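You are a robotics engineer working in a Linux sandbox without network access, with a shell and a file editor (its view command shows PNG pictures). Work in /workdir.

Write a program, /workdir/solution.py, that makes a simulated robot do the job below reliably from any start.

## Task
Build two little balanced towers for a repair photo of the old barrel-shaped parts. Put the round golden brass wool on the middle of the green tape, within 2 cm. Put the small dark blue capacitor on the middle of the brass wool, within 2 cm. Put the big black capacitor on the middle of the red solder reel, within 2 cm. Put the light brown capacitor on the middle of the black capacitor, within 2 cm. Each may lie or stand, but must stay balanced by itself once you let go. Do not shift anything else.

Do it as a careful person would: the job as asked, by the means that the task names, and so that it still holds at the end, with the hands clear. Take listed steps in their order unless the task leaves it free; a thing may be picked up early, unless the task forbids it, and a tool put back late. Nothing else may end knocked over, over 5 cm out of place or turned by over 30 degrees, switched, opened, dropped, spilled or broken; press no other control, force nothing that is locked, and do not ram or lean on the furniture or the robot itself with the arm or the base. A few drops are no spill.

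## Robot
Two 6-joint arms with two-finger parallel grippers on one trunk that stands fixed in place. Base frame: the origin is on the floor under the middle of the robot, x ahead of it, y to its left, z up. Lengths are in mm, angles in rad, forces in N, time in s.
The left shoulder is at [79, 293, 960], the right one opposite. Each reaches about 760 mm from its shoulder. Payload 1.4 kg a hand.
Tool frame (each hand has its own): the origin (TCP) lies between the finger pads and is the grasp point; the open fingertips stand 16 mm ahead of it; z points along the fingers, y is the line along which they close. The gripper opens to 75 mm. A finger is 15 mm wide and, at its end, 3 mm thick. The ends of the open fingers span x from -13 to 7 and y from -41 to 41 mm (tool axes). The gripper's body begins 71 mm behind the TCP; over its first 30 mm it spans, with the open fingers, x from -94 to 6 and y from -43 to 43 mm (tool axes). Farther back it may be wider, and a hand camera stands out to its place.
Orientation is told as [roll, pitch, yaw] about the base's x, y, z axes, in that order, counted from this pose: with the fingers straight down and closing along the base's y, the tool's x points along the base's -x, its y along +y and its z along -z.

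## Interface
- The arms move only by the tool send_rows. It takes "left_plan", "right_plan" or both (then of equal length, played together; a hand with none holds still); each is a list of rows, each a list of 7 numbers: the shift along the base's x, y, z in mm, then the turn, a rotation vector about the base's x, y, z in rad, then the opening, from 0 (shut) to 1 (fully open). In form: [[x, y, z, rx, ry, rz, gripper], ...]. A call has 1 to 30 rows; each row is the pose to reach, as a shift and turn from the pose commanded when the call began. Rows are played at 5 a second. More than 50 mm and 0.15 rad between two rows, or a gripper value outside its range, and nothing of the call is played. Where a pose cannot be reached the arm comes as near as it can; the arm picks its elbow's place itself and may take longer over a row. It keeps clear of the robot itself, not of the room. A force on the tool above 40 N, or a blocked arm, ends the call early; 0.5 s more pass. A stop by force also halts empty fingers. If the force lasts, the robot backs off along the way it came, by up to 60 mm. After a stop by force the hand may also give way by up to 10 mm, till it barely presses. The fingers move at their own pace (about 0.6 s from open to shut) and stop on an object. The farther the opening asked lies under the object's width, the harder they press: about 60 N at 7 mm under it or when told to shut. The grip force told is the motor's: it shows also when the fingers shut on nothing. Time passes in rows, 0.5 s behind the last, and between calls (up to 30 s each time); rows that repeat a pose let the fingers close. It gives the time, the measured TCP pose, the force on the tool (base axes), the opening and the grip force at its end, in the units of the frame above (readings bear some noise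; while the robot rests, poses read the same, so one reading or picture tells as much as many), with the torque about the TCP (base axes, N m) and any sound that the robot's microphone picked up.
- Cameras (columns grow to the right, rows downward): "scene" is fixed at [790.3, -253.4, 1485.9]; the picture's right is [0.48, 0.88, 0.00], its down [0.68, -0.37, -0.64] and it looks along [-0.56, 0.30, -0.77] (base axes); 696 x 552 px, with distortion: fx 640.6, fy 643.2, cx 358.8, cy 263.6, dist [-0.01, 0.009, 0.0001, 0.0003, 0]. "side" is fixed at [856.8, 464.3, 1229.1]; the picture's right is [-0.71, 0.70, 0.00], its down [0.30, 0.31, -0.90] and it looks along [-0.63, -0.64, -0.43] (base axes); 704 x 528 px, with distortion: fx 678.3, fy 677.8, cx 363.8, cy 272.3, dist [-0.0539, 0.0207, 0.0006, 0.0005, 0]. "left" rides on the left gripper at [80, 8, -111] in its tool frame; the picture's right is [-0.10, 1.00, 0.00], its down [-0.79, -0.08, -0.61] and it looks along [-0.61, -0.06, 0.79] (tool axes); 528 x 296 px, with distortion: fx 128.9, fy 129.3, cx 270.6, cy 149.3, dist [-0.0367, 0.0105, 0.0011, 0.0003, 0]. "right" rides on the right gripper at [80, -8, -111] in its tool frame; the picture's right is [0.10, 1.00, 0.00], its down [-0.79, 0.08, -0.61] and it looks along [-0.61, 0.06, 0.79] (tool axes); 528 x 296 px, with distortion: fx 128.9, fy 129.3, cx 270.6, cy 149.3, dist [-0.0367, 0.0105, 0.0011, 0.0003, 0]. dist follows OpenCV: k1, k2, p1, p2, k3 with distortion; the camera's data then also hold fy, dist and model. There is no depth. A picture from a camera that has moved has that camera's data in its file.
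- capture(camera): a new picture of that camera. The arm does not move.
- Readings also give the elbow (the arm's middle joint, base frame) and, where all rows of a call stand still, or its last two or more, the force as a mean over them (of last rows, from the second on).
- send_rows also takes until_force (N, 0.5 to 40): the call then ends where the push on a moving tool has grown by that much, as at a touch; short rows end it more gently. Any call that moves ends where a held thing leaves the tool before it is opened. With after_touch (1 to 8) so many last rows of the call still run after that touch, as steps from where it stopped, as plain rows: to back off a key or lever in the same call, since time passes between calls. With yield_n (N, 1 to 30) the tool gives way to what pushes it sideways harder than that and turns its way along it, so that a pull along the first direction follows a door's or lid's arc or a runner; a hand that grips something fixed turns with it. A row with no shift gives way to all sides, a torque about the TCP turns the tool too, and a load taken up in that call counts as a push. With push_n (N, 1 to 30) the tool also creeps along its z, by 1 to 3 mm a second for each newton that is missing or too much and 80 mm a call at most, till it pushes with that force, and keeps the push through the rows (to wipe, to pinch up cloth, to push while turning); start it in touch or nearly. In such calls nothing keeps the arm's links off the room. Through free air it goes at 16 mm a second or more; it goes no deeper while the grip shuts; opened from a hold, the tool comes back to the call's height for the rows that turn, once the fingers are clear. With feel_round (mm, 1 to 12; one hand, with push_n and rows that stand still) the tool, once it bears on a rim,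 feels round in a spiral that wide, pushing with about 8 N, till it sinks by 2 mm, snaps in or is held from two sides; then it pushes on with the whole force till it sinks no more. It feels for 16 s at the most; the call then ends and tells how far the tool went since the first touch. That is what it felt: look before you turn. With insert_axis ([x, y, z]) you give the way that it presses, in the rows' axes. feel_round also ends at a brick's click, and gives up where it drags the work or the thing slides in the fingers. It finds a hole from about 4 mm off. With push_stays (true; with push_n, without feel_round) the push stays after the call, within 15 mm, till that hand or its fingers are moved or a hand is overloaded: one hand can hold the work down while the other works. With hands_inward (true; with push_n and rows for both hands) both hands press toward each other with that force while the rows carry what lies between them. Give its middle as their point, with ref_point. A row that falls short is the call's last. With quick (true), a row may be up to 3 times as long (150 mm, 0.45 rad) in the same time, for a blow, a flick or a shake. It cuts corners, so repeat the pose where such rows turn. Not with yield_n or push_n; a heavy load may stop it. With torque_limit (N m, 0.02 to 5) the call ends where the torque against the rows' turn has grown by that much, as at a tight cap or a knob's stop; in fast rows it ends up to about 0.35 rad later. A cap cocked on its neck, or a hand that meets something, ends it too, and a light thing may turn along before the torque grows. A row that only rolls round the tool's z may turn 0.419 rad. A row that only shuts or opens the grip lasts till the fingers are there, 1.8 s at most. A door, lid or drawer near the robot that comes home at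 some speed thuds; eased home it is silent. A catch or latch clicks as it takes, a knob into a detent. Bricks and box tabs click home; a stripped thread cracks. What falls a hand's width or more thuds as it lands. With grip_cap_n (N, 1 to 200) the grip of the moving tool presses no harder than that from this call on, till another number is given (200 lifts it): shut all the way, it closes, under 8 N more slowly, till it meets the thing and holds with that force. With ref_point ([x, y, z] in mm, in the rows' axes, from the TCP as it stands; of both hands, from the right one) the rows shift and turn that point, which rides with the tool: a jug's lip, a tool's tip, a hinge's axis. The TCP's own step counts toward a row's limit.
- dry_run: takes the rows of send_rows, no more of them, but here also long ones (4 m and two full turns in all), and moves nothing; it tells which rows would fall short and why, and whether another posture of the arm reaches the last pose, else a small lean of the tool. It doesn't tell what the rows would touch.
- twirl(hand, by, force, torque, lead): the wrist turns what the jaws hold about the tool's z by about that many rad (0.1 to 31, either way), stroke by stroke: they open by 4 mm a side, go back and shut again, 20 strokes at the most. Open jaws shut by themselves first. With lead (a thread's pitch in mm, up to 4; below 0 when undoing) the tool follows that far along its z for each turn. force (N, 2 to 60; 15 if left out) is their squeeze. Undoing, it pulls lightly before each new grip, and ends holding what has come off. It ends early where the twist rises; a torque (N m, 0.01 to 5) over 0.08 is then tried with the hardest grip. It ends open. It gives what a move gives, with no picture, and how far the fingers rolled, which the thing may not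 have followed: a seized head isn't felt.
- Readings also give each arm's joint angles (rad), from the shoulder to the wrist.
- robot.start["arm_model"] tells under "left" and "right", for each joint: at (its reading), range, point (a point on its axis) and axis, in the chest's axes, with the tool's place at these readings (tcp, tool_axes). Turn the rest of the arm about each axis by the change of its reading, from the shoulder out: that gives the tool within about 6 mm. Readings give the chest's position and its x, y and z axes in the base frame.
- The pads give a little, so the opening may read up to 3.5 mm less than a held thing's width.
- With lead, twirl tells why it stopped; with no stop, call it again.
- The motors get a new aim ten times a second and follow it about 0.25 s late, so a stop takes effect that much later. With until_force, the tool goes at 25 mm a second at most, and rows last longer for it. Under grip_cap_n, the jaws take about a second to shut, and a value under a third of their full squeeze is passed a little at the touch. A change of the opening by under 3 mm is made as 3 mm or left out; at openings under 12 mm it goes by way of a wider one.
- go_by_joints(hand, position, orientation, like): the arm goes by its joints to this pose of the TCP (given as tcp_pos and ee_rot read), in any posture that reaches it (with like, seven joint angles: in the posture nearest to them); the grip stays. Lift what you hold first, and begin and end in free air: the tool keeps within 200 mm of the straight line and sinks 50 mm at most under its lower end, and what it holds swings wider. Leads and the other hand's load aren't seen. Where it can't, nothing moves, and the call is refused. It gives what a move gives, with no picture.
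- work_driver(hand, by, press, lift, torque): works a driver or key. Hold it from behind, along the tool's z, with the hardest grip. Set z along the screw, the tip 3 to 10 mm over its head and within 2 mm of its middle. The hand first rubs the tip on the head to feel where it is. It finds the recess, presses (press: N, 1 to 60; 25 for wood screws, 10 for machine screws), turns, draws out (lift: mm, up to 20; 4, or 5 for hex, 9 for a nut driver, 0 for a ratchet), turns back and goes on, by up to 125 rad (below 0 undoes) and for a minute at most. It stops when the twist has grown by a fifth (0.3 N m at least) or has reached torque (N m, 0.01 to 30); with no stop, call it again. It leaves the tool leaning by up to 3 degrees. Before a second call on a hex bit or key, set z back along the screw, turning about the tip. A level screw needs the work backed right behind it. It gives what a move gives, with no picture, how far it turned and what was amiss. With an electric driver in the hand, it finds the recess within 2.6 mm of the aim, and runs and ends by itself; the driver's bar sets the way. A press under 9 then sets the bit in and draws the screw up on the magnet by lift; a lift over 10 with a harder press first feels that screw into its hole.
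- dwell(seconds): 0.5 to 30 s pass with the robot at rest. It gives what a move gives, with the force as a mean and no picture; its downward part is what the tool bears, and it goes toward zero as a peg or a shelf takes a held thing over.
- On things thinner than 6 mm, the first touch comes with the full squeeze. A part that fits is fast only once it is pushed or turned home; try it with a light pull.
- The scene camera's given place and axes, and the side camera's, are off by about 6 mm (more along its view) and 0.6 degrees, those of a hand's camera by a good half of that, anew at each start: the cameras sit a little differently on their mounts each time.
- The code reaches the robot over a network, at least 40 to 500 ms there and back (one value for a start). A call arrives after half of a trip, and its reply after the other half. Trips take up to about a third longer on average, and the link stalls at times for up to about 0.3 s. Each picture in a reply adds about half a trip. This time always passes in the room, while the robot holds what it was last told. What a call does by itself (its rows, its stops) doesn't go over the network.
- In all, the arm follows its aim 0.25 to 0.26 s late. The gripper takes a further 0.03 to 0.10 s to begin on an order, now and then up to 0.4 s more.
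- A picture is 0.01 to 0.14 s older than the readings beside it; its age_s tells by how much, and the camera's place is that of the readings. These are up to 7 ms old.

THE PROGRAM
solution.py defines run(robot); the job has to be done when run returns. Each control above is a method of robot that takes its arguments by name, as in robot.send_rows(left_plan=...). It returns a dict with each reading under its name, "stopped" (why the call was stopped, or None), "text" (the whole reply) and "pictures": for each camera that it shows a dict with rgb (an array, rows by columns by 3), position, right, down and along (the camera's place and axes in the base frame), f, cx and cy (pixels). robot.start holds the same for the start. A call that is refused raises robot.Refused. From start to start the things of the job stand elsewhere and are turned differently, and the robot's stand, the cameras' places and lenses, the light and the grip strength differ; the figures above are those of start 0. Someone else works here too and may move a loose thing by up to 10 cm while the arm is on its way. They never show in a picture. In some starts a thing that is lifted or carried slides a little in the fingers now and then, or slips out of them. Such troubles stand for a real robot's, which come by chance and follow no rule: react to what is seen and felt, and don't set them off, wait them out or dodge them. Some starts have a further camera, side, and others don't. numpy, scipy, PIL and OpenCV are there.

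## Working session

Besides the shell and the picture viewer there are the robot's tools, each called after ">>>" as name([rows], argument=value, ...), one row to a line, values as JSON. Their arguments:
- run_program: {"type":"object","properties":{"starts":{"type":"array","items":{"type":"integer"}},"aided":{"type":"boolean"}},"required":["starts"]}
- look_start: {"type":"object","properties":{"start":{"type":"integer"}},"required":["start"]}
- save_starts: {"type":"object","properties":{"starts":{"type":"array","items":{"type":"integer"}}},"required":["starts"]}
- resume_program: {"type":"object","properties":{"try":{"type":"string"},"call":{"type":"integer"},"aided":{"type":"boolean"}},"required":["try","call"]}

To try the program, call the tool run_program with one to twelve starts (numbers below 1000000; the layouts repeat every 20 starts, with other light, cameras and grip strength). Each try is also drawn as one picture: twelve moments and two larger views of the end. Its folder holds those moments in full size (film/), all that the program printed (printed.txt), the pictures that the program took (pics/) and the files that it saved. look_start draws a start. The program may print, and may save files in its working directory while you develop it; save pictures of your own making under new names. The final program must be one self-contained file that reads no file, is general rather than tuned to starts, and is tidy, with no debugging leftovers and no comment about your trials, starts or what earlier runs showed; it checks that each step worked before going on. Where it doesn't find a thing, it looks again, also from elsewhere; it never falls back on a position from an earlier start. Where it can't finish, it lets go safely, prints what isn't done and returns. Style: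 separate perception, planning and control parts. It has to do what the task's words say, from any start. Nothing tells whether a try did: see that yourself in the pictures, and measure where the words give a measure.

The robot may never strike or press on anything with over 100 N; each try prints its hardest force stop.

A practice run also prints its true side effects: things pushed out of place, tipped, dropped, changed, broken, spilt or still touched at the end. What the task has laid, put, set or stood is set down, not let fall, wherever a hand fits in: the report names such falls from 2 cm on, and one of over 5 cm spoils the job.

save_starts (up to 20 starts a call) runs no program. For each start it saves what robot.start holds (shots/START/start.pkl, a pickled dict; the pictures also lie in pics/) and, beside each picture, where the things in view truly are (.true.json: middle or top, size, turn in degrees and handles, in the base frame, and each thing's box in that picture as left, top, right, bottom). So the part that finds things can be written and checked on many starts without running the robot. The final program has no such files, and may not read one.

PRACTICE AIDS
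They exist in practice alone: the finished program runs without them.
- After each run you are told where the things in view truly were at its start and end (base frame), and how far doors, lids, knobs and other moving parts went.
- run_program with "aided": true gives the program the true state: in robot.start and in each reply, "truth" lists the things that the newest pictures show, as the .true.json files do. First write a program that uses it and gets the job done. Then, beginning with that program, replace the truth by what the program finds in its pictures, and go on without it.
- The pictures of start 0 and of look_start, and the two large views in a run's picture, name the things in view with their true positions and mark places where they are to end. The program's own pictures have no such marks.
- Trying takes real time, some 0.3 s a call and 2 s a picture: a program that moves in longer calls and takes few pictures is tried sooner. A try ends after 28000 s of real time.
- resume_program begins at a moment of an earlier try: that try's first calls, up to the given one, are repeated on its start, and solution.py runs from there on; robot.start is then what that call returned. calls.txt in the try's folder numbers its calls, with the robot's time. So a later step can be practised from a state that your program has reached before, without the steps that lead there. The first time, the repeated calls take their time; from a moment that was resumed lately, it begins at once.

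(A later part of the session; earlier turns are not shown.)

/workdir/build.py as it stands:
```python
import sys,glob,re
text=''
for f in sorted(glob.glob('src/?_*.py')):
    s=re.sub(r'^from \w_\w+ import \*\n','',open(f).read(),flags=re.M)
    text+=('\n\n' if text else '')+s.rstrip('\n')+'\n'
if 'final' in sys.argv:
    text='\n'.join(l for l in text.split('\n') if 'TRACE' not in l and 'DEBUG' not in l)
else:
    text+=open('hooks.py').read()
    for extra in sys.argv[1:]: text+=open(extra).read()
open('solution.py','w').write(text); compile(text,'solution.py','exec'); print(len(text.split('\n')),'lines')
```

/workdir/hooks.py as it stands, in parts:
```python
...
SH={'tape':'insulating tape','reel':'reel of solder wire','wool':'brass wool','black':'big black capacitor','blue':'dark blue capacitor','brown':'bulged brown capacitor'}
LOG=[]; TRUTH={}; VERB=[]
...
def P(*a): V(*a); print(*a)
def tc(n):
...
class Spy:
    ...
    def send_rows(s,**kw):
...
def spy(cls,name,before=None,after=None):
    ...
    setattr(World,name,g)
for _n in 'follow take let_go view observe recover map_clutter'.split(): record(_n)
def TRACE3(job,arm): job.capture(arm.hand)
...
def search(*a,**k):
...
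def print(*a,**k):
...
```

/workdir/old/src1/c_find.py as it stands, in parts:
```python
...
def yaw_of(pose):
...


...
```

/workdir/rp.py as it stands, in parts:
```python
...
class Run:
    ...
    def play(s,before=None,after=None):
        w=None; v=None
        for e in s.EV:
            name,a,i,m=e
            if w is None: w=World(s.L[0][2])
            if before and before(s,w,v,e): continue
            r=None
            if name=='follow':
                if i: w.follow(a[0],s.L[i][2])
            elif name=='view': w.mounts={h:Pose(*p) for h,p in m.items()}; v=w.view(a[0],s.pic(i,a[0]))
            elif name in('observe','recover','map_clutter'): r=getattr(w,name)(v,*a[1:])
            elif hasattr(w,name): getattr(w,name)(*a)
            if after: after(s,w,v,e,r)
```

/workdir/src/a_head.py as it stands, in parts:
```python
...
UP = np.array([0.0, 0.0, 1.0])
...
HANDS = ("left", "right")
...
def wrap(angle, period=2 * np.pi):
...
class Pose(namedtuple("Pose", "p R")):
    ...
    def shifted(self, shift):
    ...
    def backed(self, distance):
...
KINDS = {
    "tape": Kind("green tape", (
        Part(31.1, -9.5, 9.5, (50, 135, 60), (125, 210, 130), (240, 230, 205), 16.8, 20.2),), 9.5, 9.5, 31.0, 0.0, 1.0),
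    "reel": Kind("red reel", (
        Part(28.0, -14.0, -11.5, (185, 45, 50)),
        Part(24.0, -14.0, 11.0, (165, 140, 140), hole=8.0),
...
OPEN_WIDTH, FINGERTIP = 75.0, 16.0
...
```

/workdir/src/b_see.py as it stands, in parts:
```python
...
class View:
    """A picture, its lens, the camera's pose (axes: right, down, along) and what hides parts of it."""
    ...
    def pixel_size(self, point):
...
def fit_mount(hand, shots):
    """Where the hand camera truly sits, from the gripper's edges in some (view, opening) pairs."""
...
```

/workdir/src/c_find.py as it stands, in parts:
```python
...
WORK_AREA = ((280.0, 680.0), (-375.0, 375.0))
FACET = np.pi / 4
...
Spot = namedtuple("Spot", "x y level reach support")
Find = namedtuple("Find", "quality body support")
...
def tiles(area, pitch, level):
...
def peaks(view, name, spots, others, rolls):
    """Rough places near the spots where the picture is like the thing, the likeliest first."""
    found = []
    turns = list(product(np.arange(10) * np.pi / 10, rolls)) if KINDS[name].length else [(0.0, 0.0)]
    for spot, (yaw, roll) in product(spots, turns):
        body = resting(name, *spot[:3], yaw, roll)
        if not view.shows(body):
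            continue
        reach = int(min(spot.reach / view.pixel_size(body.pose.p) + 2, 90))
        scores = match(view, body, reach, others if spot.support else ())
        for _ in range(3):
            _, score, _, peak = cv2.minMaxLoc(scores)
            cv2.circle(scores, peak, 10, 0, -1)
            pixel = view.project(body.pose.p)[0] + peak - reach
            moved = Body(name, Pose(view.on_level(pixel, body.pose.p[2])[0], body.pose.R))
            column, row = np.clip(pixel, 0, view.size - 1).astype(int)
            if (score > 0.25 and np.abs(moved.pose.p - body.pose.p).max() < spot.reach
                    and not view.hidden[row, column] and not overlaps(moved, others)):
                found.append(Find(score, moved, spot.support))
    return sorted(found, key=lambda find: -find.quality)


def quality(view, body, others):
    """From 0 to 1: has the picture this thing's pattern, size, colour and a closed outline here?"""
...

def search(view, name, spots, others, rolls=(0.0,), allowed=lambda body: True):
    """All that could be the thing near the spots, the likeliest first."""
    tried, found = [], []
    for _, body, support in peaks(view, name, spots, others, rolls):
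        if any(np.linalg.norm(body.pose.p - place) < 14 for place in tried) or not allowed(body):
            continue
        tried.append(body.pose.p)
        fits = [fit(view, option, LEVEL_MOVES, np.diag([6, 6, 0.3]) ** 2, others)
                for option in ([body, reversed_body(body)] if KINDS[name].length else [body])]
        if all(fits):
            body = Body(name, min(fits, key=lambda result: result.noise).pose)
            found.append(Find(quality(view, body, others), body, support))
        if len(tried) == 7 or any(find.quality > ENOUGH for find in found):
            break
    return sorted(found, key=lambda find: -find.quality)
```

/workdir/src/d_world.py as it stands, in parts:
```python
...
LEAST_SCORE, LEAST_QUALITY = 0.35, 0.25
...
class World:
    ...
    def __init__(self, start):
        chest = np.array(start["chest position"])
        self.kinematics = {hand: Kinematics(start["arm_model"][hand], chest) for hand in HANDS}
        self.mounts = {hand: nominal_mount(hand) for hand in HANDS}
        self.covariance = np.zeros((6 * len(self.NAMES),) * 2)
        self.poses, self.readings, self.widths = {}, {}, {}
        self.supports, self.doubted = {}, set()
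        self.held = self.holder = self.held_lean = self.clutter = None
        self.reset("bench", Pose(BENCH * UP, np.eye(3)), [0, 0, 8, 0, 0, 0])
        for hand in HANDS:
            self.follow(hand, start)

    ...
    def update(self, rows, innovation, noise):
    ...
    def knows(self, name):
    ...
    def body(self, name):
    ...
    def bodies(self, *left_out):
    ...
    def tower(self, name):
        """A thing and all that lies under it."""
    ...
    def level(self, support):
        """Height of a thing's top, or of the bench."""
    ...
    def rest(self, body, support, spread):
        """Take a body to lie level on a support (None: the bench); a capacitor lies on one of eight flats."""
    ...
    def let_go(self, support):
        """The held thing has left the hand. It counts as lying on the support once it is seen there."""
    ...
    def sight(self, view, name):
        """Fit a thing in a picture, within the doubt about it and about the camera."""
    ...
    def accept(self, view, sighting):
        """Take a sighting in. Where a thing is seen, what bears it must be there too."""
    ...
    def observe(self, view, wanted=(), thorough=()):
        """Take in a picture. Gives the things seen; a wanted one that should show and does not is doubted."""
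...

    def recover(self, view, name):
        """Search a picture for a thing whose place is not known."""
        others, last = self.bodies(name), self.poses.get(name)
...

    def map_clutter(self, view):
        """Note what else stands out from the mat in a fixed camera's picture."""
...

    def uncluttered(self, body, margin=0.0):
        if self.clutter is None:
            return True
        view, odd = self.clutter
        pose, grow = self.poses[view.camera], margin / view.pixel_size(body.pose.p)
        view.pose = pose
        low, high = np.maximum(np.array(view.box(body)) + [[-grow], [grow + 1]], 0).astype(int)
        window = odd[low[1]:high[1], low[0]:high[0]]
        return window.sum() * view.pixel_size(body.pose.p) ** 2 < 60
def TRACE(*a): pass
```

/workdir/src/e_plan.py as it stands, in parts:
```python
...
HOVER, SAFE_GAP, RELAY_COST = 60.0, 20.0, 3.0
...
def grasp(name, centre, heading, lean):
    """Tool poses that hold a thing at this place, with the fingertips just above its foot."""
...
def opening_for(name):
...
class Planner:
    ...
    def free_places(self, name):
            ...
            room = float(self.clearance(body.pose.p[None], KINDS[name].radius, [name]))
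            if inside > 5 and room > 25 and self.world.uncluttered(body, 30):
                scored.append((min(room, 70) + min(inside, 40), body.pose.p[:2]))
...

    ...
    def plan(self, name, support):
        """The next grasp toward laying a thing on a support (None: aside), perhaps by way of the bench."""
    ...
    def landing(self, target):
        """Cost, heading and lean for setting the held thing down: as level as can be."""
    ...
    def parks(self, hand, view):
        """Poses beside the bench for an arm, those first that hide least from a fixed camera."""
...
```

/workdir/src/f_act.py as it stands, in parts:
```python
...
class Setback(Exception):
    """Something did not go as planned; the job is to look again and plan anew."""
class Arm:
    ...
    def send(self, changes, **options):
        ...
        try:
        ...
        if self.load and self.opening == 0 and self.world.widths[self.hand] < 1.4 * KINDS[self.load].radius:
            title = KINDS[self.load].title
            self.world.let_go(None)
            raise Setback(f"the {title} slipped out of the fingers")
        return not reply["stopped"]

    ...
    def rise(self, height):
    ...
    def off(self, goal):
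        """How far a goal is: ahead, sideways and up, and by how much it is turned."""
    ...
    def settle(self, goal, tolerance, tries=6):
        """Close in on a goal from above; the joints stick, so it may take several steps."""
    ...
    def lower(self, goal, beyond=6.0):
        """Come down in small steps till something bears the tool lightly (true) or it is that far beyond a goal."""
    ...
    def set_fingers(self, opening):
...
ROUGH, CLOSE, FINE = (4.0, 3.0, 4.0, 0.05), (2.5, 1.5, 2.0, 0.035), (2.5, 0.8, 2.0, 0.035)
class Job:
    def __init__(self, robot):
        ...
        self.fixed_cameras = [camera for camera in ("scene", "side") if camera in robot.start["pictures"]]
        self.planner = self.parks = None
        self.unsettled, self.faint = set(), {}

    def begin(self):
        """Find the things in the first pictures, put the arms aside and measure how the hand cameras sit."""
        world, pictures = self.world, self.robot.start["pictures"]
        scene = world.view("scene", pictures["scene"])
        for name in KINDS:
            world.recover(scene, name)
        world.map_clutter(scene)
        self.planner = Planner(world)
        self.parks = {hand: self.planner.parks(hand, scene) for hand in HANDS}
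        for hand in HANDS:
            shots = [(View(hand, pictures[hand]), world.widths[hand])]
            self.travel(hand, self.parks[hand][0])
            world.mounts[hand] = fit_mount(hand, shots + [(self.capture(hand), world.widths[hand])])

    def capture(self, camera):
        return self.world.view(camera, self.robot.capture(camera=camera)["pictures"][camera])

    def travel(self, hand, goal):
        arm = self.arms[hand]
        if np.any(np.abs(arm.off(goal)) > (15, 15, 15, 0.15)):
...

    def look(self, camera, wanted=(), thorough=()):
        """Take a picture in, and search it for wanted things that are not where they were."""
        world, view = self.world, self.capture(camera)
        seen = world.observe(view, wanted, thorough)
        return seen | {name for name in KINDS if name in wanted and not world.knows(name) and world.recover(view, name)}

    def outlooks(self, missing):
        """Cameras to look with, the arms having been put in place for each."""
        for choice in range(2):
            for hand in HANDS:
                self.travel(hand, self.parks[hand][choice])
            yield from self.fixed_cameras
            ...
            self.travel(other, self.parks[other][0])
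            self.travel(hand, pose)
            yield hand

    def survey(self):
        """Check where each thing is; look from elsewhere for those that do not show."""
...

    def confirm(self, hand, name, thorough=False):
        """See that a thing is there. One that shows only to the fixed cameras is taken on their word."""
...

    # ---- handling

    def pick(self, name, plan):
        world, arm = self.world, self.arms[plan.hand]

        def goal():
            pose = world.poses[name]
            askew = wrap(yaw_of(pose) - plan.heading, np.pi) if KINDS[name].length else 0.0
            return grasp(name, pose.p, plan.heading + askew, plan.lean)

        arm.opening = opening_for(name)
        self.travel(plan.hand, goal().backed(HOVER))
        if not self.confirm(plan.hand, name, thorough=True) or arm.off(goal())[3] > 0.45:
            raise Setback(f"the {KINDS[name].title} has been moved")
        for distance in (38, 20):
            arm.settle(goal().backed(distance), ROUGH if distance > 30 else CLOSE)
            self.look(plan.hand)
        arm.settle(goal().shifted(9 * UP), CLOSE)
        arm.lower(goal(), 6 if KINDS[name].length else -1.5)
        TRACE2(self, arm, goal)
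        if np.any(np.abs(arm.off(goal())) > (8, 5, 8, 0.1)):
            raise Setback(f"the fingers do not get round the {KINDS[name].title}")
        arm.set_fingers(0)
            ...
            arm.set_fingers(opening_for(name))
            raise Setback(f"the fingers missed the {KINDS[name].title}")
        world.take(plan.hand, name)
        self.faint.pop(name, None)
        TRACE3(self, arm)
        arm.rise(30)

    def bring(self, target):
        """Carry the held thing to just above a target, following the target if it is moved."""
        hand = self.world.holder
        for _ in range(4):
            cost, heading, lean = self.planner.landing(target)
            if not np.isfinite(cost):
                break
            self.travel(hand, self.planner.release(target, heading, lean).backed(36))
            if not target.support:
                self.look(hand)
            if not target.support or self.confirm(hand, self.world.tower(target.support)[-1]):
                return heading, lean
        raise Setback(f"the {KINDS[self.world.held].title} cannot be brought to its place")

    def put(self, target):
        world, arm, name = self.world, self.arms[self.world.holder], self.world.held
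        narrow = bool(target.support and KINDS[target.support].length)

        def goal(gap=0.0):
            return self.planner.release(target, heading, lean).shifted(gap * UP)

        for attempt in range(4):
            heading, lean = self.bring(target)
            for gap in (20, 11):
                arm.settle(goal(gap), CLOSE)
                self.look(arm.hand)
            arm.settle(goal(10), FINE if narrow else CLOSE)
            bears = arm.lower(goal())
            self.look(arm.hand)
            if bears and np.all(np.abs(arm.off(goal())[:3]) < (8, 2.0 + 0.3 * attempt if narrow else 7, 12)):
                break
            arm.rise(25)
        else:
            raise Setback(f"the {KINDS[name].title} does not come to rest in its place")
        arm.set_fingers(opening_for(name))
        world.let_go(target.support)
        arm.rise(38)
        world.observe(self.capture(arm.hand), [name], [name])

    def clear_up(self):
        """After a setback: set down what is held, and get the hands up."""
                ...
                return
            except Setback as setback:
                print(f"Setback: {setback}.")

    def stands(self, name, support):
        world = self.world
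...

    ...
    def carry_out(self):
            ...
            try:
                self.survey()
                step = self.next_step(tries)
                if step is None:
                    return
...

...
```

```bash
cd /workdir; python3 - <<'E'
p='src/d_world.py'; s=open(p).read()
def sub(a,b):
    global s
    assert s.count(a)==1,a
    s=s.replace(a,b)
sub("        self.supports, self.doubted = {}, set()\n","        self.supports, self.doubted, self.refuted = {}, set(), []\n")
old=s[s.index('    def recover(self'):s.index('    def map_clutter')]
new='''    def recognises(self, view, name):
        """Check from close by that a thing is there, and that a capacitor is not a look-alike on the bench."""
        if name in self.observe(view, [name], [name]):
            sure = self.supports[name] or not KINDS[name].length or self.refutations(self.body(name))
            if sure or quality(view, self.body(name), self.bodies(name)) > LEAST_QUALITY:
                return True
        self.refuted.append(self.body(name))
        self.doubted.add(name)
        return False

    def refutations(self, body):
        return sum(name == body.name and np.linalg.norm(pose.p - body.pose.p) < 15 for name, pose in self.refuted)

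    def recover(self, view, name):
        """Search a picture for a thing whose place is not known."""
        others, last = self.bodies(name), self.poses.get(name)
        spots = tiles(WORK_AREA, 50 if view.camera in HANDS else 125, self.level(None))
        spots = [spot for spot in spots if view.pixel_size(np.array(spot[:3])) < KINDS[name].radius / 4]
        spots += [Spot(*other.pose.p[:2], self.level(other.name), KINDS[other.name].radius, other.name)
                  for other in others if other.name != self.held and name not in self.tower(other.name)
                  and KINDS[other.name].radius > KINDS[name].radius and last]

        def suspicion(body):
            way = np.linalg.norm(body.pose.p - last.p) if last else 0.0
            return np.interp(way, [110, 300], [0, 0.25]) + 0.3 * (self.refutations(body) + self.cluttered(body))

        finds = search(view, name, spots, others, FACET * np.array([0, -1, 1] if last else [0]), suspicion)
        if not finds or finds[0].quality < LEAST_QUALITY:
            return False
        self.rest(finds[0].body, finds[0].support, 30.0)
        self.doubted.add(name)
        sighting = self.sight(view, name)
        if sighting:
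            self.accept(view, sighting)
        return self.knows(name)

'''
s=s.replace(old,new)
sub('''    def uncluttered(self, body, margin=0.0):
        if self.clutter is None:
            return True
''','''    def cluttered(self, body, margin=0.0):
        if self.clutter is None:
            return False
''')
sub("        pose, grow = self.poses[view.camera], margin / view.pixel_size(body.pose.p)\n        view.pose = pose\n",
    "        view.pose, grow = self.poses[view.camera], margin / view.pixel_size(body.pose.p)\n")
sub("** 2 < 60","** 2 > 60")
open(p,'w').write(s)

p='src/c_find.py'; s=open(p).read()
sub("rolls=(0.0,), allowed=lambda body: True):\n    \"\"\"All that could be the thing near the spots, the likeliest first.\"\"\"",
    "rolls=(0.0,), suspicion=lambda body: 0.0):\n    \"\"\"All that could be the thing near the spots, the likeliest first. Suspicion lowers a find's quality.\"\"\"")
sub("    for _, body, support in peaks(view, name, spots, others, rolls):\n        if any(np.linalg.norm(body.pose.p - place) < 14 for place in tried) or not allowed(body):",
    "    guesses = sorted(peaks(view, name, spots, others, rolls), key=lambda find: suspicion(find.body) - find.quality)\n    for _, body, support in guesses:\n        if any(np.linalg.norm(body.pose.p - place) < 14 for place in tried):")
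sub("Find(quality(view, body, others), body, support)","Find(quality(view, body, others) - suspicion(body), body, support)")
sub('''is like the thing, the likeliest first."""''','''is like the thing."""''')
sub('''spot.support))
    return sorted(found, key=lambda find: -find.quality)''','''spot.support))
    return found''')
open(p,'w').write(s)

p='src/e_plan.py'; s=open(p).read()
sub("and self.world.uncluttered(body, 30)","and not self.world.cluttered(body, 30)")
open(p,'w').write(s)

p='src/f_act.py'; s=open(p).read()
sub('''            title = KINDS[self.load].title
            self.world.let_go(None)
''','''            title, self.opening = KINDS[self.load].title, opening_for(self.load)
            self.world.let_go(None)
''')
old=s[s.index('        self.planner = self.parks = None'):s.index('    def capture(self')]
new='''        self.planner = self.parks = None
        self.unsettled, self.uncalibrated = set(), list(HANDS)

    def begin(self):
        """Find the things in the first picture and choose where the arms are to wait."""
        scene = self.world.view("scene", self.robot.start["pictures"]["scene"])
        for name in KINDS:
            self.world.recover(scene, name)
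        self.planner = Planner(self.world)
        self.parks = {hand: self.planner.parks(hand, scene) for hand in HANDS}

    def calibrate(self):
        """Put the arms aside and measure how the hand cameras sit."""
        start = self.robot.start
        for hand in list(self.uncalibrated):
            self.travel(hand, self.parks[hand][0])
            shots = [(View(hand, start["pictures"][hand]), start[f"{hand}_gripper_width"]),
                     (self.capture(hand), self.world.widths[hand])]
            self.world.mounts[hand] = fit_mount(hand, shots)
            self.uncalibrated.remove(hand)

'''
s=s.replace(old,new)
old=s[s.index('    def look(self, camera'):s.index('    def outlooks')]
new='''    def look(self, camera, wanted=(), thorough=()):
        """Take a picture in, and search it for wanted things that are not where they were."""
        world, view = self.world, self.capture(camera)
        seen = world.observe(view, wanted, thorough)
        seen |= {name for name in KINDS if name in wanted and not world.knows(name) and world.recover(view, name)}
        if camera == "scene" and world.clutter is None and all(map(world.knows, KINDS)):
            world.map_clutter(view)
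            self.planner = Planner(world)
        return seen

'''
s=s.replace(old,new)
sub('''            self.travel(hand, pose)
            yield hand
''','''            self.arms[hand].opening = OPEN_WIDTH
            self.travel(hand, pose)
            yield hand
''')
old=s[s.index('    def confirm(self'):s.index('    # ---- handling')]
new='''    def stays(self, name, cameras):
        """Look for a thing till a camera has it; false if it has left its place."""
        place = self.world.poses[name].p
        for camera in cameras:
            self.look(camera, [name])
            if self.world.knows(name):
                return np.linalg.norm(self.world.poses[name].p - place) < 15
        raise Setback(f"the {KINDS[name].title} does not show where it was")

'''
s=s.replace(old,new)
old=s[s.index('    def pick(self'):s.index('        arm.settle(goal().shifted(9 * UP), CLOSE)')]
new='''    def pick(self, name, plan):
        world, arm, title = self.world, self.arms[plan.hand], KINDS[name].title
        first_yaw = yaw_of(world.poses[name])

        def goal():
            pose = world.poses[name]
            turned = wrap(yaw_of(pose) - first_yaw, np.pi) if KINDS[name].length else 0.0
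            return grasp(name, pose.p, plan.heading + turned, plan.lean)

        arm.opening = opening_for(name)
        self.travel(plan.hand, goal().backed(HOVER))
        if not world.recognises(self.capture(plan.hand), name) or arm.off(goal())[3] > 0.45:
            raise Setback(f"the {title} does not lie as it did")
        for distance, tolerance in ((38, ROUGH), (20, CLOSE)):
            arm.settle(goal().backed(distance), tolerance)
            if not self.stays(name, [plan.hand]):
                raise Setback(f"the {title} has been moved")
'''
s=s.replace(old,new)
sub('round the {KINDS[name].title}")','round the {title}")')
sub('missed the {KINDS[name].title}")','missed the {title}")')
sub("        self.faint.pop(name, None)\n","")
old=s[s.index('    def bring(self'):s.index('    def stands(self')]
new='''    def bring(self, target):
        """Carry the held thing to just above a target; gives the heading and lean, or None if the target moves."""
        world, arm = self.world, self.arms[self.world.holder]
        cost, heading, lean = self.planner.landing(target)
        if not np.isfinite(cost):
            raise Setback(f"the {KINDS[world.held].title} cannot be brought to its place")
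        for gap in (None, 20):
            goal = self.planner.release(target, heading, lean)
            if gap is None:
                self.travel(arm.hand, goal.backed(36))
            else:
                arm.settle(goal.shifted(gap * UP), CLOSE)
            if not target.support:
                self.look(arm.hand)
            elif not self.stays(world.tower(target.support)[-1], [arm.hand, *self.fixed_cameras]):
                return None
        return heading, lean

    def put(self, target):
        world, arm, name = self.world, self.arms[self.world.holder], self.world.held
        narrow = bool(target.support and KINDS[target.support].length)

        def goal(gap=0.0):
            return self.planner.release(target, *angles).shifted(gap * UP)

        for attempt in range(5):
            angles = self.bring(target)
            if angles:
                arm.settle(goal(11), CLOSE)
                self.look(arm.hand)
                arm.settle(goal(10), FINE if narrow else CLOSE)
                bears = arm.lower(goal())
                self.look(arm.hand)
                if bears and np.all(np.abs(arm.off(goal())[:3]) < (8, 2.0 + 0.3 * attempt if narrow else 7, 12)):
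                    return self.release(arm, target.support)
            arm.rise(25)
        raise Setback(f"the {KINDS[name].title} does not come to rest in its place")

    def release(self, arm, support):
        name = arm.load
        arm.set_fingers(opening_for(name))
        self.world.let_go(support)
        arm.rise(38)
        self.world.observe(self.capture(arm.hand), [name], [name])

    def set_down(self, arm):
        """Lay the held thing on a bare place or, failing that, on whatever is under it."""
        refuge = self.planner.refuge()
        try:
            if refuge:
                return self.put(refuge)
        except Setback as setback:
            print(f"Setback: {setback}.")
        if arm.load:
            height = self.world.body(arm.load).pose.p[2] - self.world.level(None) - KINDS[arm.load].below
            arm.lower(arm.pose.shifted(-height * UP))
            self.release(arm, None)

    def clear_up(self):
        """After a setback: set down what is held, and get the hands up."""
        for arm, _ in product(self.arms.values(), range(2)):
            try:
                if arm.pose.p[2] < self.world.level(None) + 70:
                    arm.rise(30)
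                if arm.load:
                    self.set_down(arm)
            except Setback as setback:
                print(f"Setback: {setback}.")

'''
s=s.replace(old,new)
sub('''            try:
                self.survey()
''','''            try:
                self.calibrate()
                self.survey()
''')
sub('''            except Setback as setback:
                print(f"Setback: {setback}.")
                self.clear_up()
''','''            except (Setback, np.linalg.LinAlgError) as setback:
                print(f"Setback: {setback}.")
                self.clear_up()
''')
open(p,'w').write(s)
E
sed -i "s/for _n in 'follow take let_go view observe recover map_clutter'/for _n in 'follow take let_go view observe recognises recover map_clutter'/" hooks.py
sed -i "s/elif name in('observe','recover','map_clutter')/elif name in('observe','recognises','recover','map_clutter')/" rp.py
python3 build.py && OMP_NUM_THREADS=1 python3 t_smoke.py 2 | tail -12
```

```text
1559 lines
      brown sc 0.87 sur  0.1 nz  9.0 [-0.  -0.1  8.5] [-0.3 -0.4 -1.1] sd [0.1 0.1 4.5]
   recover brown scene True [410.2 166.9 788. ] None roll -0 true None
   search black [(0.84, '[503.5 147.1 790. ]', None)]
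      black sc 0.85 sur  0.6 nz  8.4 [-0.4  0.2  7.3] [-0.8  1.  -4.7] sd [0.2 0.1 3.2]
   recover black scene True [503.3 147.1 790. ] None roll -0 true None
   search blue [(0.89, '[531.9  82.1 787. ]', None)]
      blue  sc 0.91 sur  0.1 nz 12.9 [ 0.2 -0.2  6.8] [ 0.5 -0.5  1.6] sd [0.2 0.2 5.2]
   recover blue scene True [531.8  82.4 786.8] None roll 0 true None
PLAN wool tape ('right', 'cost 0.1 lean 15 head 20', 'tape') call 1
PLAN blue wool ('right', 'cost 1.3 lean 35 head 50', 'wool') call 1
PLAN black reel ('left', 'cost 0.6 lean 25 head 13', 'reel') call 1
PLAN brown black ('left', 'cost 0.6 lean 15 head -10', 'black') call 1
```

```bash
cd /workdir; python3 - <<'E'
p='src/d_world.py'; s=open(p).read()
s=s.replace('''                return True
        self.refuted.append''','''                return True
            self.clutter = None
        self.refuted.append''')
open(p,'w').write(s)
E
cat > x_slip.py <<'E'

# fault injection: every thing slips once while carried
SLIPPED=set(); INJ={}
_send=Spy.send_rows
def _slip_send(s,**kw):
    h='left' if 'left_plan' in kw else 'right'; rows=kw[h+'_plan']; n=INJ.get('load')
    if n and n not in SLIPPED and len(rows)>=3 and np.hypot(*rows[-1][:2])>25:
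        SLIPPED.add(n); rng=np.random.default_rng(int(abs(s.start['left_tcp_pos'][0])*10)+len(SLIPPED))
        k=int(rng.integers(2,len(rows)+1)); rows=[list(r) for r in rows[:k]]
        for r in rows[max(k-3,0):]: r[6]=min(1,(2*KINDS[n].radius+8)/75)
        s.r.send_rows(**{h+'_plan':rows})
        r=dict(_send(s,**{h+'_plan':[[0]*7]*3})); r['stopped']='slip'; P('INJECT slip',n,np.array(r[h+'_tcp_pos']),'call',len(LOG)); return r
    return _send(s,**kw)
Spy.send_rows=_slip_send
spy(Arm,'follow',before=lambda s,p:INJ.update(load=s.load),after=lambda s,r,p:INJ.clear())
spy(Job,'clear_up',before=lambda s:INJ.clear())
spy(Job,'survey',after=lambda s,r:P('  after survey',{n:(s.world.supports.get(n),s.world.knows(n),str(tc(n)),TRUTH[SH[n]]['tilt'],'err %.0f'%np.linalg.norm(s.world.poses[n].p-tc(n))) for n in KINDS if n in s.world.poses and tc(n) is not None and (not s.world.knows(n) or np.linalg.norm(s.world.poses[n].p-tc(n))>14)}) if not all(map(s.world.knows,KINDS)) or any(tc(n) is not None and np.linalg.norm(s.world.poses[n].p-tc(n))>16 for n in KINDS) else 0)
E
python3 build.py x_slip.py
```

```text
1577 lines
```

>>> run_program(starts=[20,21,23,24], aided=true)

```text
start 20: the program ran to its end; ended at 961 s after 377 calls; force stops 0; side effects: none; picture: runs/015_start20/film.png
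truly, at the start (base frame, mm): brass wool middle [407.0, -119.0, 794.0], turned -109.0 degrees; insulating tape middle [498.0, -146.0, 789.0], turned 173.0 degrees; dark blue capacitor middle [461.0, 140.0, 788.0], turned 165.0 degrees; big black capacitor middle [396.0, 77.0, 791.0], turned 25.0 degrees; reel of solder wire middle [510.0, -25.0, 794.0], turned 8.0 degrees; bulged brown capacitor middle [514.0, 119.0, 789.0], turned 108.0 degrees; white penlight cell middle [648.0, 18.0, 787.0], turned -138.0 degrees; green penlight cell middle [640.0, 80.0, 787.0], turned -66.0 degrees; green timing board middle [680.0, -160.0, 785.0], turned -90.0 degrees; cement resistor middle [650.0, -270.0, 784.0], turned -20.0 degrees; pliers middle [647.0, 261.0, 788.0], turned -106.0 degrees
truly, at the end (base frame, mm): brass wool middle [503.0, -155.0, 813.0], turned -100.0 degrees; insulating tape middle [498.0, -146.0, 789.0], turned 173.0 degrees; dark blue capacitor middle [471.0, -117.0, 794.0], turned 170.0 degrees; big black capacitor middle [503.0, -30.0, 819.0], turned -42.0 degrees; reel of solder wire middle [511.0, -25.0, 794.0], turned 7.0 degrees; bulged brown capacitor middle [516.0, 16.0, 797.0], turned -118.0 degrees; dusting brush middle [637.0, 490.0, 788.0], turned -89.0 degrees
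truly, parts that move: test socket switch turns from -12 (shut) to 12 (open) degrees: 12 at the start, 12 to 12 on the way, 12 at the end; soldering station switch turns from -12 (shut) to 12 (open) degrees: -12 at the start, -12 to -12 on the way, -12 at the end; flux remover spray trigger turns from 0 (shut) to 20 (open) degrees: -0 at the start, -0 to -0 on the way, -0 at the end; desk fan speed dial turns from 0 (shut) to 120 (open) degrees: 0 at the start, 0 to 0 on the way, 0 at the end; temperature dial turns from -120 (shut) to 120 (open) degrees: -120 at the start, -120 to -120 on the way, -120 at the end; desk fan vanes turns from 0 (shut) to 180 (open) degrees: 0 at the start, 0 to 0 on the way, 0 at the end
er blue scene False
   recover blue side False
   recover blue right False
   recover blue right False
   recover blue right False
   recover blue right False
   recover blue left False
   recover blue left False
   recover blue left False
   recover blue left False
  after survey {'black': (None, True, '[486.6 -21.1 819. ]', 0, 'err 65'), 'blue': ('wool', False, '[ 469.3 -116.7  794. ]', 90, 'err 72')}
Setback: the big black capacitor does not lie as it did.
   recover black scene False
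   recover blue scene False
   recover black side True [488.1 -18.3 818.2] reel roll 45 true [486.6 -21.1 819. ]
   recover blue side False
   recover blue scene False
   recover blue side False
   recover blue right False
   recover blue right False
   recover blue right False
   recover blue right False
   recover blue left False
   recover blue left False
   recover blue left False
   recover blue left False
  after survey {'blue': ('wool', False, '[ 469.3 -116.7  794. ]', 90, 'err 72')}
   recover blue scene False
   recover blue side False
   recover blue scene False
   recover blue side False
   recover blue right False
   recover blue right False
   recover blue right False
   recover blue right False
   recover blue left False
   recover blue left False
   recover blue left True [536.5  -6.  786.8] None roll -0 true [ 469.3 -116.7  794. ]
  after survey {'blue': (None, True, '[ 469.3 -116.7  794. ]', 90, 'err 130')}
Setback: the dark blue capacitor does not lie as it did.
  after survey {'blue': (None, True, '[ 469.3 -116.7  794. ]', 90, 'err 131')}
Setback: the dark blue capacitor does not lie as it did.
  after survey {'blue': (None, True, '[ 469.3 -116.7  794. ]', 90, 'err 132')}
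Setback: the dark blue capacitor does not lie as it did.
  after survey {'blue': (None, True, '[ 469.3 -116.7  794. ]', 90, 'err 132')}
Setback: the dark blue capacitor does not lie as it did.
  after survey {'blue': (None, True, '[ 469.3 -116.7  794. ]', 90, 'err 133')}
INJECT slip brown [503.   52.5 850.1] call 324
   let go brown  held [-1.6 -0.  11.6] call 324
Setback: the light brown capacitor slipped out of the fingers.
   recover brown scene True [515.3 102.1 786.6] None roll 0 true [514. 106. 789.]
  after survey {'blue': (None, True, '[ 469.3 -116.7  794. ]', 90, 'err 133')}
  after survey {'brown': ('black', True, '[516.  16. 797.]', 90, 'err 58'), 'blue': (None, True, '[ 469.3 -116.7  794. ]', 90, 'err 131')}
NOT DONE: the dark blue capacitor on the middle of the brass wool.

start 21: the program ran to its end; ended at 390 s after 214 calls; force stops 0; side effects: none; picture: runs/015_start21/film.png
truly, at the start (base frame, mm): brass wool middle [512.0, -114.0, 794.0], turned -55.0 degrees; insulating tape middle [478.0, 3.0, 789.0], turned 26.0 degrees; dark blue capacitor middle [315.0, -26.0, 788.0], turned -61.0 degrees; big black capacitor middle [326.0, 73.0, 791.0], turned 178.0 degrees; reel of solder wire middle [418.0, 121.0, 794.0], turned 56.0 degrees; bulged brown capacitor middle [334.0, -127.0, 789.0], turned 95.0 degrees; pliers middle [597.0, 211.0, 788.0], turned -106.0 degrees; green penlight cell middle [590.0, 30.0, 787.0], turned -66.0 degrees; white penlight cell middle [598.0, -32.0, 787.0], turned -138.0 degrees; cement resistor middle [600.0, -320.0, 784.0], turned -20.0 degrees
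truly, at the end (base frame, mm): brass wool middle [476.0, 1.0, 813.0], turned -33.0 degrees; insulating tape middle [478.0, 3.0, 789.0], turned 26.0 degrees; dark blue capacitor middle [477.0, 2.0, 836.0], turned -40.0 degrees; big black capacitor middle [419.0, 111.0, 819.0], turned 149.0 degrees; reel of solder wire middle [418.0, 121.0, 794.0], turned 56.0 degrees; bulged brown capacitor middle [418.0, 111.0, 839.0], turned 150.0 degrees; dusting brush middle [587.0, 440.0, 788.0], turned -89.0 degrees; sponge middle [560.0, 640.0, 796.0]; cement resistor middle [600.0, -320.0, 784.0], turned -20.0 degrees; pliers middle [597.0, 211.0, 788.0], turned -106.0 degrees
truly, parts that move: desk fan speed dial turns from 0 (shut) to 120 (open) degrees: 0 at the start, 0 to 0 on the way, 0 at the end; desk fan vanes turns from 0 (shut) to 180 (open) degrees: 0 at the start, 0 to 0 on the way, 0 at the end
INJECT slip wool [499.7 -68.9 880.1] call 21
   let go wool  held [-3.2 -0.   9.1] call 21
Setback: the brass wool slipped out of the fingers.
  after survey {'tape': (None, True, '[478.    3.  789.5]', 0, 'err 16'), 'reel': (None, True, '[418.3 108.1 794. ]', 0, 'err 20'), 'wool': (None, True, '[ 513.  -113.   791.7]', 0, 'err 21'), 'black': (None, True, '[324.   73.1 791. ]', 0, 'err 18'), 'blue': (None, True, '[315.8 -27.5 788. ]', 0, 'err 18')}
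INJECT slip blue [462.7  -3.9 893.6] call 70
   let go blue  held [ 0.1  0.  10.6] call 70
Setback: the dark blue capacitor slipped out of the fingers.
   recover blue scene True [417.6  -4.9 790.1] None roll -0 true [419.3 -15.1 788. ]
INJECT slip black [396.8  98.2 862.5] call 127
   let go black  held [-0.8  0.   6.1] call 127
Setback: the big black capacitor slipped out of the fingers.
   recover black scene True [353.6  86.6 792.5] None roll 0 true [353.   81.4 791. ]
INJECT slip brown [372.5 -55.  854.3] call 174
   let go brown  held [-1.8  0.   9.8] call 174
Setback: the light brown capacitor slipped out of the fingers.
   recover brown scene True [349.1 -98.1 790.3] None roll -0 true [ 349. -100.  789.]

start 23: the program ran to its end; ended at 421 s after 224 calls; force stops 0; side effects: none; picture: runs/015_start23/film.png
truly, at the start (base frame, mm): brass wool middle [476.0, -113.0, 794.0], turned -115.0 degrees; insulating tape middle [506.0, -23.0, 789.0], turned -44.0 degrees; dark blue capacitor middle [453.0, 177.0, 788.0], turned 31.0 degrees; big black capacitor middle [405.0, 46.0, 791.0], turned -5.0 degrees; reel of solder wire middle [558.0, 155.0, 794.0], turned 83.0 degrees; bulged brown capacitor middle [397.0, 117.0, 789.0], turned 59.0 degrees; green penlight cell middle [640.0, 130.0, 787.0], turned -66.0 degrees; pliers middle [647.0, 311.0, 788.0], turned -106.0 degrees; test socket switch middle [370.0, -700.0, 690.0], turned to 12.0 degrees (shut -12.0, open 12.0); white penlight cell middle [648.0, 68.0, 787.0], turned -138.0 degrees; spare cord plug middle [525.0, -704.0, 787.0], turned -90.0 degrees; brass spring middle [407.0, -802.0, 805.0], turned 118.0 degrees; rosin stick middle [436.0, -799.0, 808.0], turned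 -92.0 degrees; black parts tin middle [442.0, -801.0, 791.0], turned -90.0 degrees
truly, at the end (base frame, mm): brass wool middle [508.0, -25.0, 813.0], turned -130.0 degrees; insulating tape middle [506.0, -23.0, 789.0], turned -44.0 degrees; dark blue capacitor middle [509.0, -27.0, 836.0], turned -42.0 degrees; big black capacitor middle [561.0, 146.0, 819.0], turned -20.0 degrees; reel of solder wire middle [558.0, 154.0, 794.0], turned 83.0 degrees; bulged brown capacitor middle [559.0, 147.0, 839.0], turned -19.0 degrees; spare cord plug middle [525.0, -704.0, 787.0], turned -90.0 degrees; dusting brush middle [637.0, 540.0, 788.0], turned -89.0 degrees; brass spring middle [407.0, -802.0, 805.0], turned 118.0 degrees; rosin stick middle [436.0, -799.0, 808.0], turned -92.0 degrees; pliers middle [647.0, 311.0, 788.0], turned -106.0 degrees
truly, parts that move: test socket switch turns from -12 (shut) to 12 (open) degrees: 12 at the start, 12 to 12 on the way, 12 at the end; soldering station switch turns from -12 (shut) to 12 (open) degrees: -12 at the start, -12 to -12 on the way, -12 at the end; desk fan speed dial turns from 0 (shut) to 120 (open) degrees: 0 at the start, 0 to 0 on the way, 0 at the end; desk fan vanes turns from 0 (shut) to 180 (open) degrees: 0 at the start, 0 to 0 on the way, 0 at the end
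INJECT slip wool [487.2 -36.9 874.3] call 20
   let go wool  held [-7.8  0.  12.8] call 20
Setback: the brass wool slipped out of the fingers.
   recover wool scene True [484.7 -77.2 791.8] None roll -95 true [488.  -80.  791.7]
INJECT slip blue [484.1  91.4 863.1] call 81
   let go blue  held [-2.8  0.  10.8] call 81
Setback: the dark blue capacitor slipped out of the fingers.
   recover blue scene True [469.1 143.9 789.9] None roll -0 true [475.6 145.5 788. ]
INJECT slip black [512.2 101.8 868.1] call 127
   let go black  held [-2.8 -0.   7.5] call 127
Setback: the big black capacitor slipped out of the fingers.
   recover black scene True [461.4  71.2 794. ] None roll 0 true [467.   73.6 791. ]
INJECT slip brown [540.3 138.7 891.7] call 186
   let go brown  held [-0.1  0.  10.5] call 186
Setback: the light brown capacitor slipped out of the fingers.
   recover brown scene True [502.2 127.7 791.9] None roll 0 true [507. 130. 789.]

start 24: the program ran to its end; ended at 368 s after 224 calls; force stops 0; side effects: none; picture: runs/015_start24/film.png
truly, at the start (base frame, mm): brass wool middle [487.0, -172.0, 794.0], turned -3.0 degrees; insulating tape middle [615.0, -135.0, 789.0], turned -30.0 degrees; dark blue capacitor middle [534.0, -104.0, 788.0], turned 21.0 degrees; big black capacitor middle [426.0, 158.0, 791.0], turned 63.0 degrees; reel of solder wire middle [562.0, 162.0, 794.0], turned -144.0 degrees; bulged brown capacitor middle [456.0, 84.0, 789.0], turned 103.0 degrees; green penlight cell middle [690.0, 80.0, 787.0], turned -66.0 degrees; white penlight cell middle [698.0, 18.0, 787.0], turned -138.0 degrees
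truly, at the end (base frame, mm): brass wool middle [618.0, -136.0, 813.0], turned -32.0 degrees; insulating tape middle [615.0, -135.0, 789.0], turned -30.0 degrees; dark blue capacitor middle [617.0, -138.0, 836.0], turned 21.0 degrees; big black capacitor middle [613.0, 258.0, 819.0], turned -1.0 degrees; reel of solder wire middle [601.0, 246.0, 794.0], turned -144.0 degrees; bulged brown capacitor middle [615.0, 258.0, 839.0], turned 179.0 degrees
truly, parts that move: soldering station switch turns from -12 (shut) to 12 (open) degrees: -12 at the start, -12 to -12 on the way, -12 at the end; flux remover spray trigger turns from 0 (shut) to 20 (open) degrees: -0 at the start, -0 to -0 on the way, -0 at the end; desk fan speed dial turns from 0 (shut) to 120 (open) degrees: 0 at the start, 0 to 0 on the way, 0 at the end; top drawer chest drawer slides from 0 (shut) to 315 (open) mm: 0 at the start, 0 to 0 on the way, 0 at the end; desk fan vanes turns from 0 (shut) to 180 (open) degrees: 0 at the start, 0 to 0 on the way, 0 at the end
INJECT slip wool [ 574.8 -142.   882.8] call 21
   let go wool  held [-4.3 -0.  10.8] call 21
Setback: the brass wool slipped out of the fingers.
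   recover wool scene True [ 539.2 -156.7  795.5] None roll -148 true [ 538.  -156.   791.7]
INJECT slip blue [ 561.2 -108.3  879.6] call 81
   let go blue  held [ 1.6 -0.   9. ] call 81
Setback: the dark blue capacitor slipped out of the fingers.
INJECT slip black [509.  165.6 855.7] call 130
   let go black  held [-0.1  0.   8.2] call 130
Setback: the big black capacitor slipped out of the fingers.
   recover reel scene True [614.7 259.5 798.2] None roll 39 true [604.3 258.2 794. ]
INJECT slip brown [571.6 208.8 878.1] call 185
   let go brown  held [-2.7 -0.   9.4] call 185
Setback: the light brown capacitor slipped out of the fingers.
   recover brown scene True [557.3 166.4 791.8] None roll -0 true [548. 167. 789.]
```

```bash
cd /workdir; head -60 runs/015_start20/printed.txt | grep -v "False$" | cut -c1-220; grep -nE "^(PLAN|Setback|   let go|   laid|INJECT)" runs/015_start20/verb.txt | cut -c1-170
```

```text
INJECT slip wool [ 468.3 -144.6  860.1] call 21
   let go wool  held [-7.3 -0.  10.1] call 21
Setback: the brass wool slipped out of the fingers.
   recover wool scene True [ 434.9 -120.5  791.1] None roll 83 true [ 433.  -119.   791.7]
Setback: the dark blue capacitor does not lie as it did.
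INJECT slip blue [474.6 105.2 842.9] call 76
   let go blue  held [-0.5  0.  13.2] call 76
Setback: the dark blue capacitor slipped out of the fingers.
  after survey {'blue': (None, True, '[459.4 140.5 788. ]', 0, 'err 16')}
  after survey {'blue': ('wool', False, '[ 469.3 -116.7  794. ]', 90, 'err 72')}
INJECT slip black [491.  -24.8 869.3] call 173
   let go black  held [0.4 0.  7.1] call 173
Setback: the big black capacitor slipped out of the fingers.
   recover black side True [498.4  40.8 790.6] None roll 45 true [486.6 -21.1 819. ]
  after survey {'black': (None, True, '[486.6 -21.1 819. ]', 0, 'err 65'), 'blue': ('wool', False, '[ 469.3 -116.7  794. ]', 90, 'err 72')}
Setback: the big black capacitor does not lie as it did.
   recover black side True [488.1 -18.3 818.2] reel roll 45 true [486.6 -21.1 819. ]
  after survey {'blue': ('wool', False, '[ 469.3 -116.7  794. ]', 90, 'err 72')}
32:PLAN wool tape ('right', 'cost 0.0 lean 15 head 30', 'tape') call 6
69:INJECT slip wool [ 468.3 -144.6  860.1] call 21
70:   let go wool  held [-7.3 -0.  10.1] call 21
71:Setback: the brass wool slipped out of the fingers.
86:PLAN wool tape ('right', 'cost 0.0 lean 15 head 10', 'tape') call 23
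174:   let go wool est [ -3.8  -0.3 -13.3] true [-1.6 -1.5 -0.3] tilt 0 held [-1.4  0.   7.5] call 52
185:   laid wool est [-1.5 -3.   0.1] true [-1.6 -1.5 -0.3] tilt 0 roll -159 known True
198:PLAN blue wool ('left', 'cost 2.2 lean 40 head -17', 'wool') call 57
211:Setback: the dark blue capacitor does not lie as it did.
224:PLAN blue wool ('left', 'cost 2.2 lean 40 head -17', 'wool') call 62
271:INJECT slip blue [474.6 105.2 842.9] call 76
272:   let go blue  held [-0.5  0.  13.2] call 76
273:Setback: the dark blue capacitor slipped out of the fingers.
291:PLAN blue wool ('left', 'cost 2.2 lean 45 head -18', 'wool') call 79
418:   let go blue est [ 0.3 -1.  -4.7] true [-51.   -1.5 -41.7] tilt 90 held [-0.2  0.  11.4] call 126
429:   laid blue est [10.6 18.3  0.1] true [-51.   -1.9 -41.7] tilt 90 roll 0 known True
595:PLAN black reel ('left', 'cost 1.4 lean 25 head 24', 'reel') call 156
648:INJECT slip black [491.  -24.8 869.3] call 173
649:   let go black  held [0.4 0.  7.1] call 173
650:Setback: the big black capacitor slipped out of the fingers.
827:PLAN black reel ('left', 'cost 1.1 lean 25 head -28', 'reel') call 199
840:Setback: the big black capacitor does not lie as it did.
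1022:PLAN black reel ('left', 'cost 1.1 lean 25 head -35', 'reel') call 227
1117:   let go black est [-0.7  1.1  1.1] true [ 1.5  4.4 -0. ] tilt 0 held [-3.1  0.   7.9] call 260
1129:   laid black est [-0.   2.9 -0.4] true [1.5 4.4 0. ] tilt 0 roll 0 known True
1289:PLAN blue wool ('right', 'cost 1.8 lean 25 head 58', 'wool') call 287
1301:Setback: the dark blue capacitor does not lie as it did.
1315:PLAN blue wool ('right', 'cost 1.3 lean 25 head 55', 'wool') call 293
1322:Setback: the dark blue capacitor does not lie as it did.
1335:PLAN blue wool ('right', 'cost 1.1 lean 25 head 53', 'wool') call 298
1342:Setback: the dark blue capacitor does not lie as it did.
1355:PLAN blue wool ('right', 'cost 1.0 lean 25 head 52', 'wool') call 303
1362:Setback: the dark blue capacitor does not lie as it did.
1375:PLAN brown black ('left', 'cost 0.7 lean 30 head -71', 'black') call 308
1413:INJECT slip brown [503.   52.5 850.1] call 324
1414:   let go brown  held [-1.6 -0.  11.6] call 324
1415:Setback: the light brown capacitor slipped out of the fingers.
1435:PLAN brown black ('left', 'cost 0.7 lean 30 head -64', 'black') call 326
1548:   let go brown est [1.6 0.1 4.4] true [-2.5 11.4 -4. ] tilt 45 held [ 2.3  0.  10.8] call 370
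1562:   laid brown est [1.6 0.1 0.4] true [-21.8  43.6 -42. ] tilt 90 roll 0 known False
```

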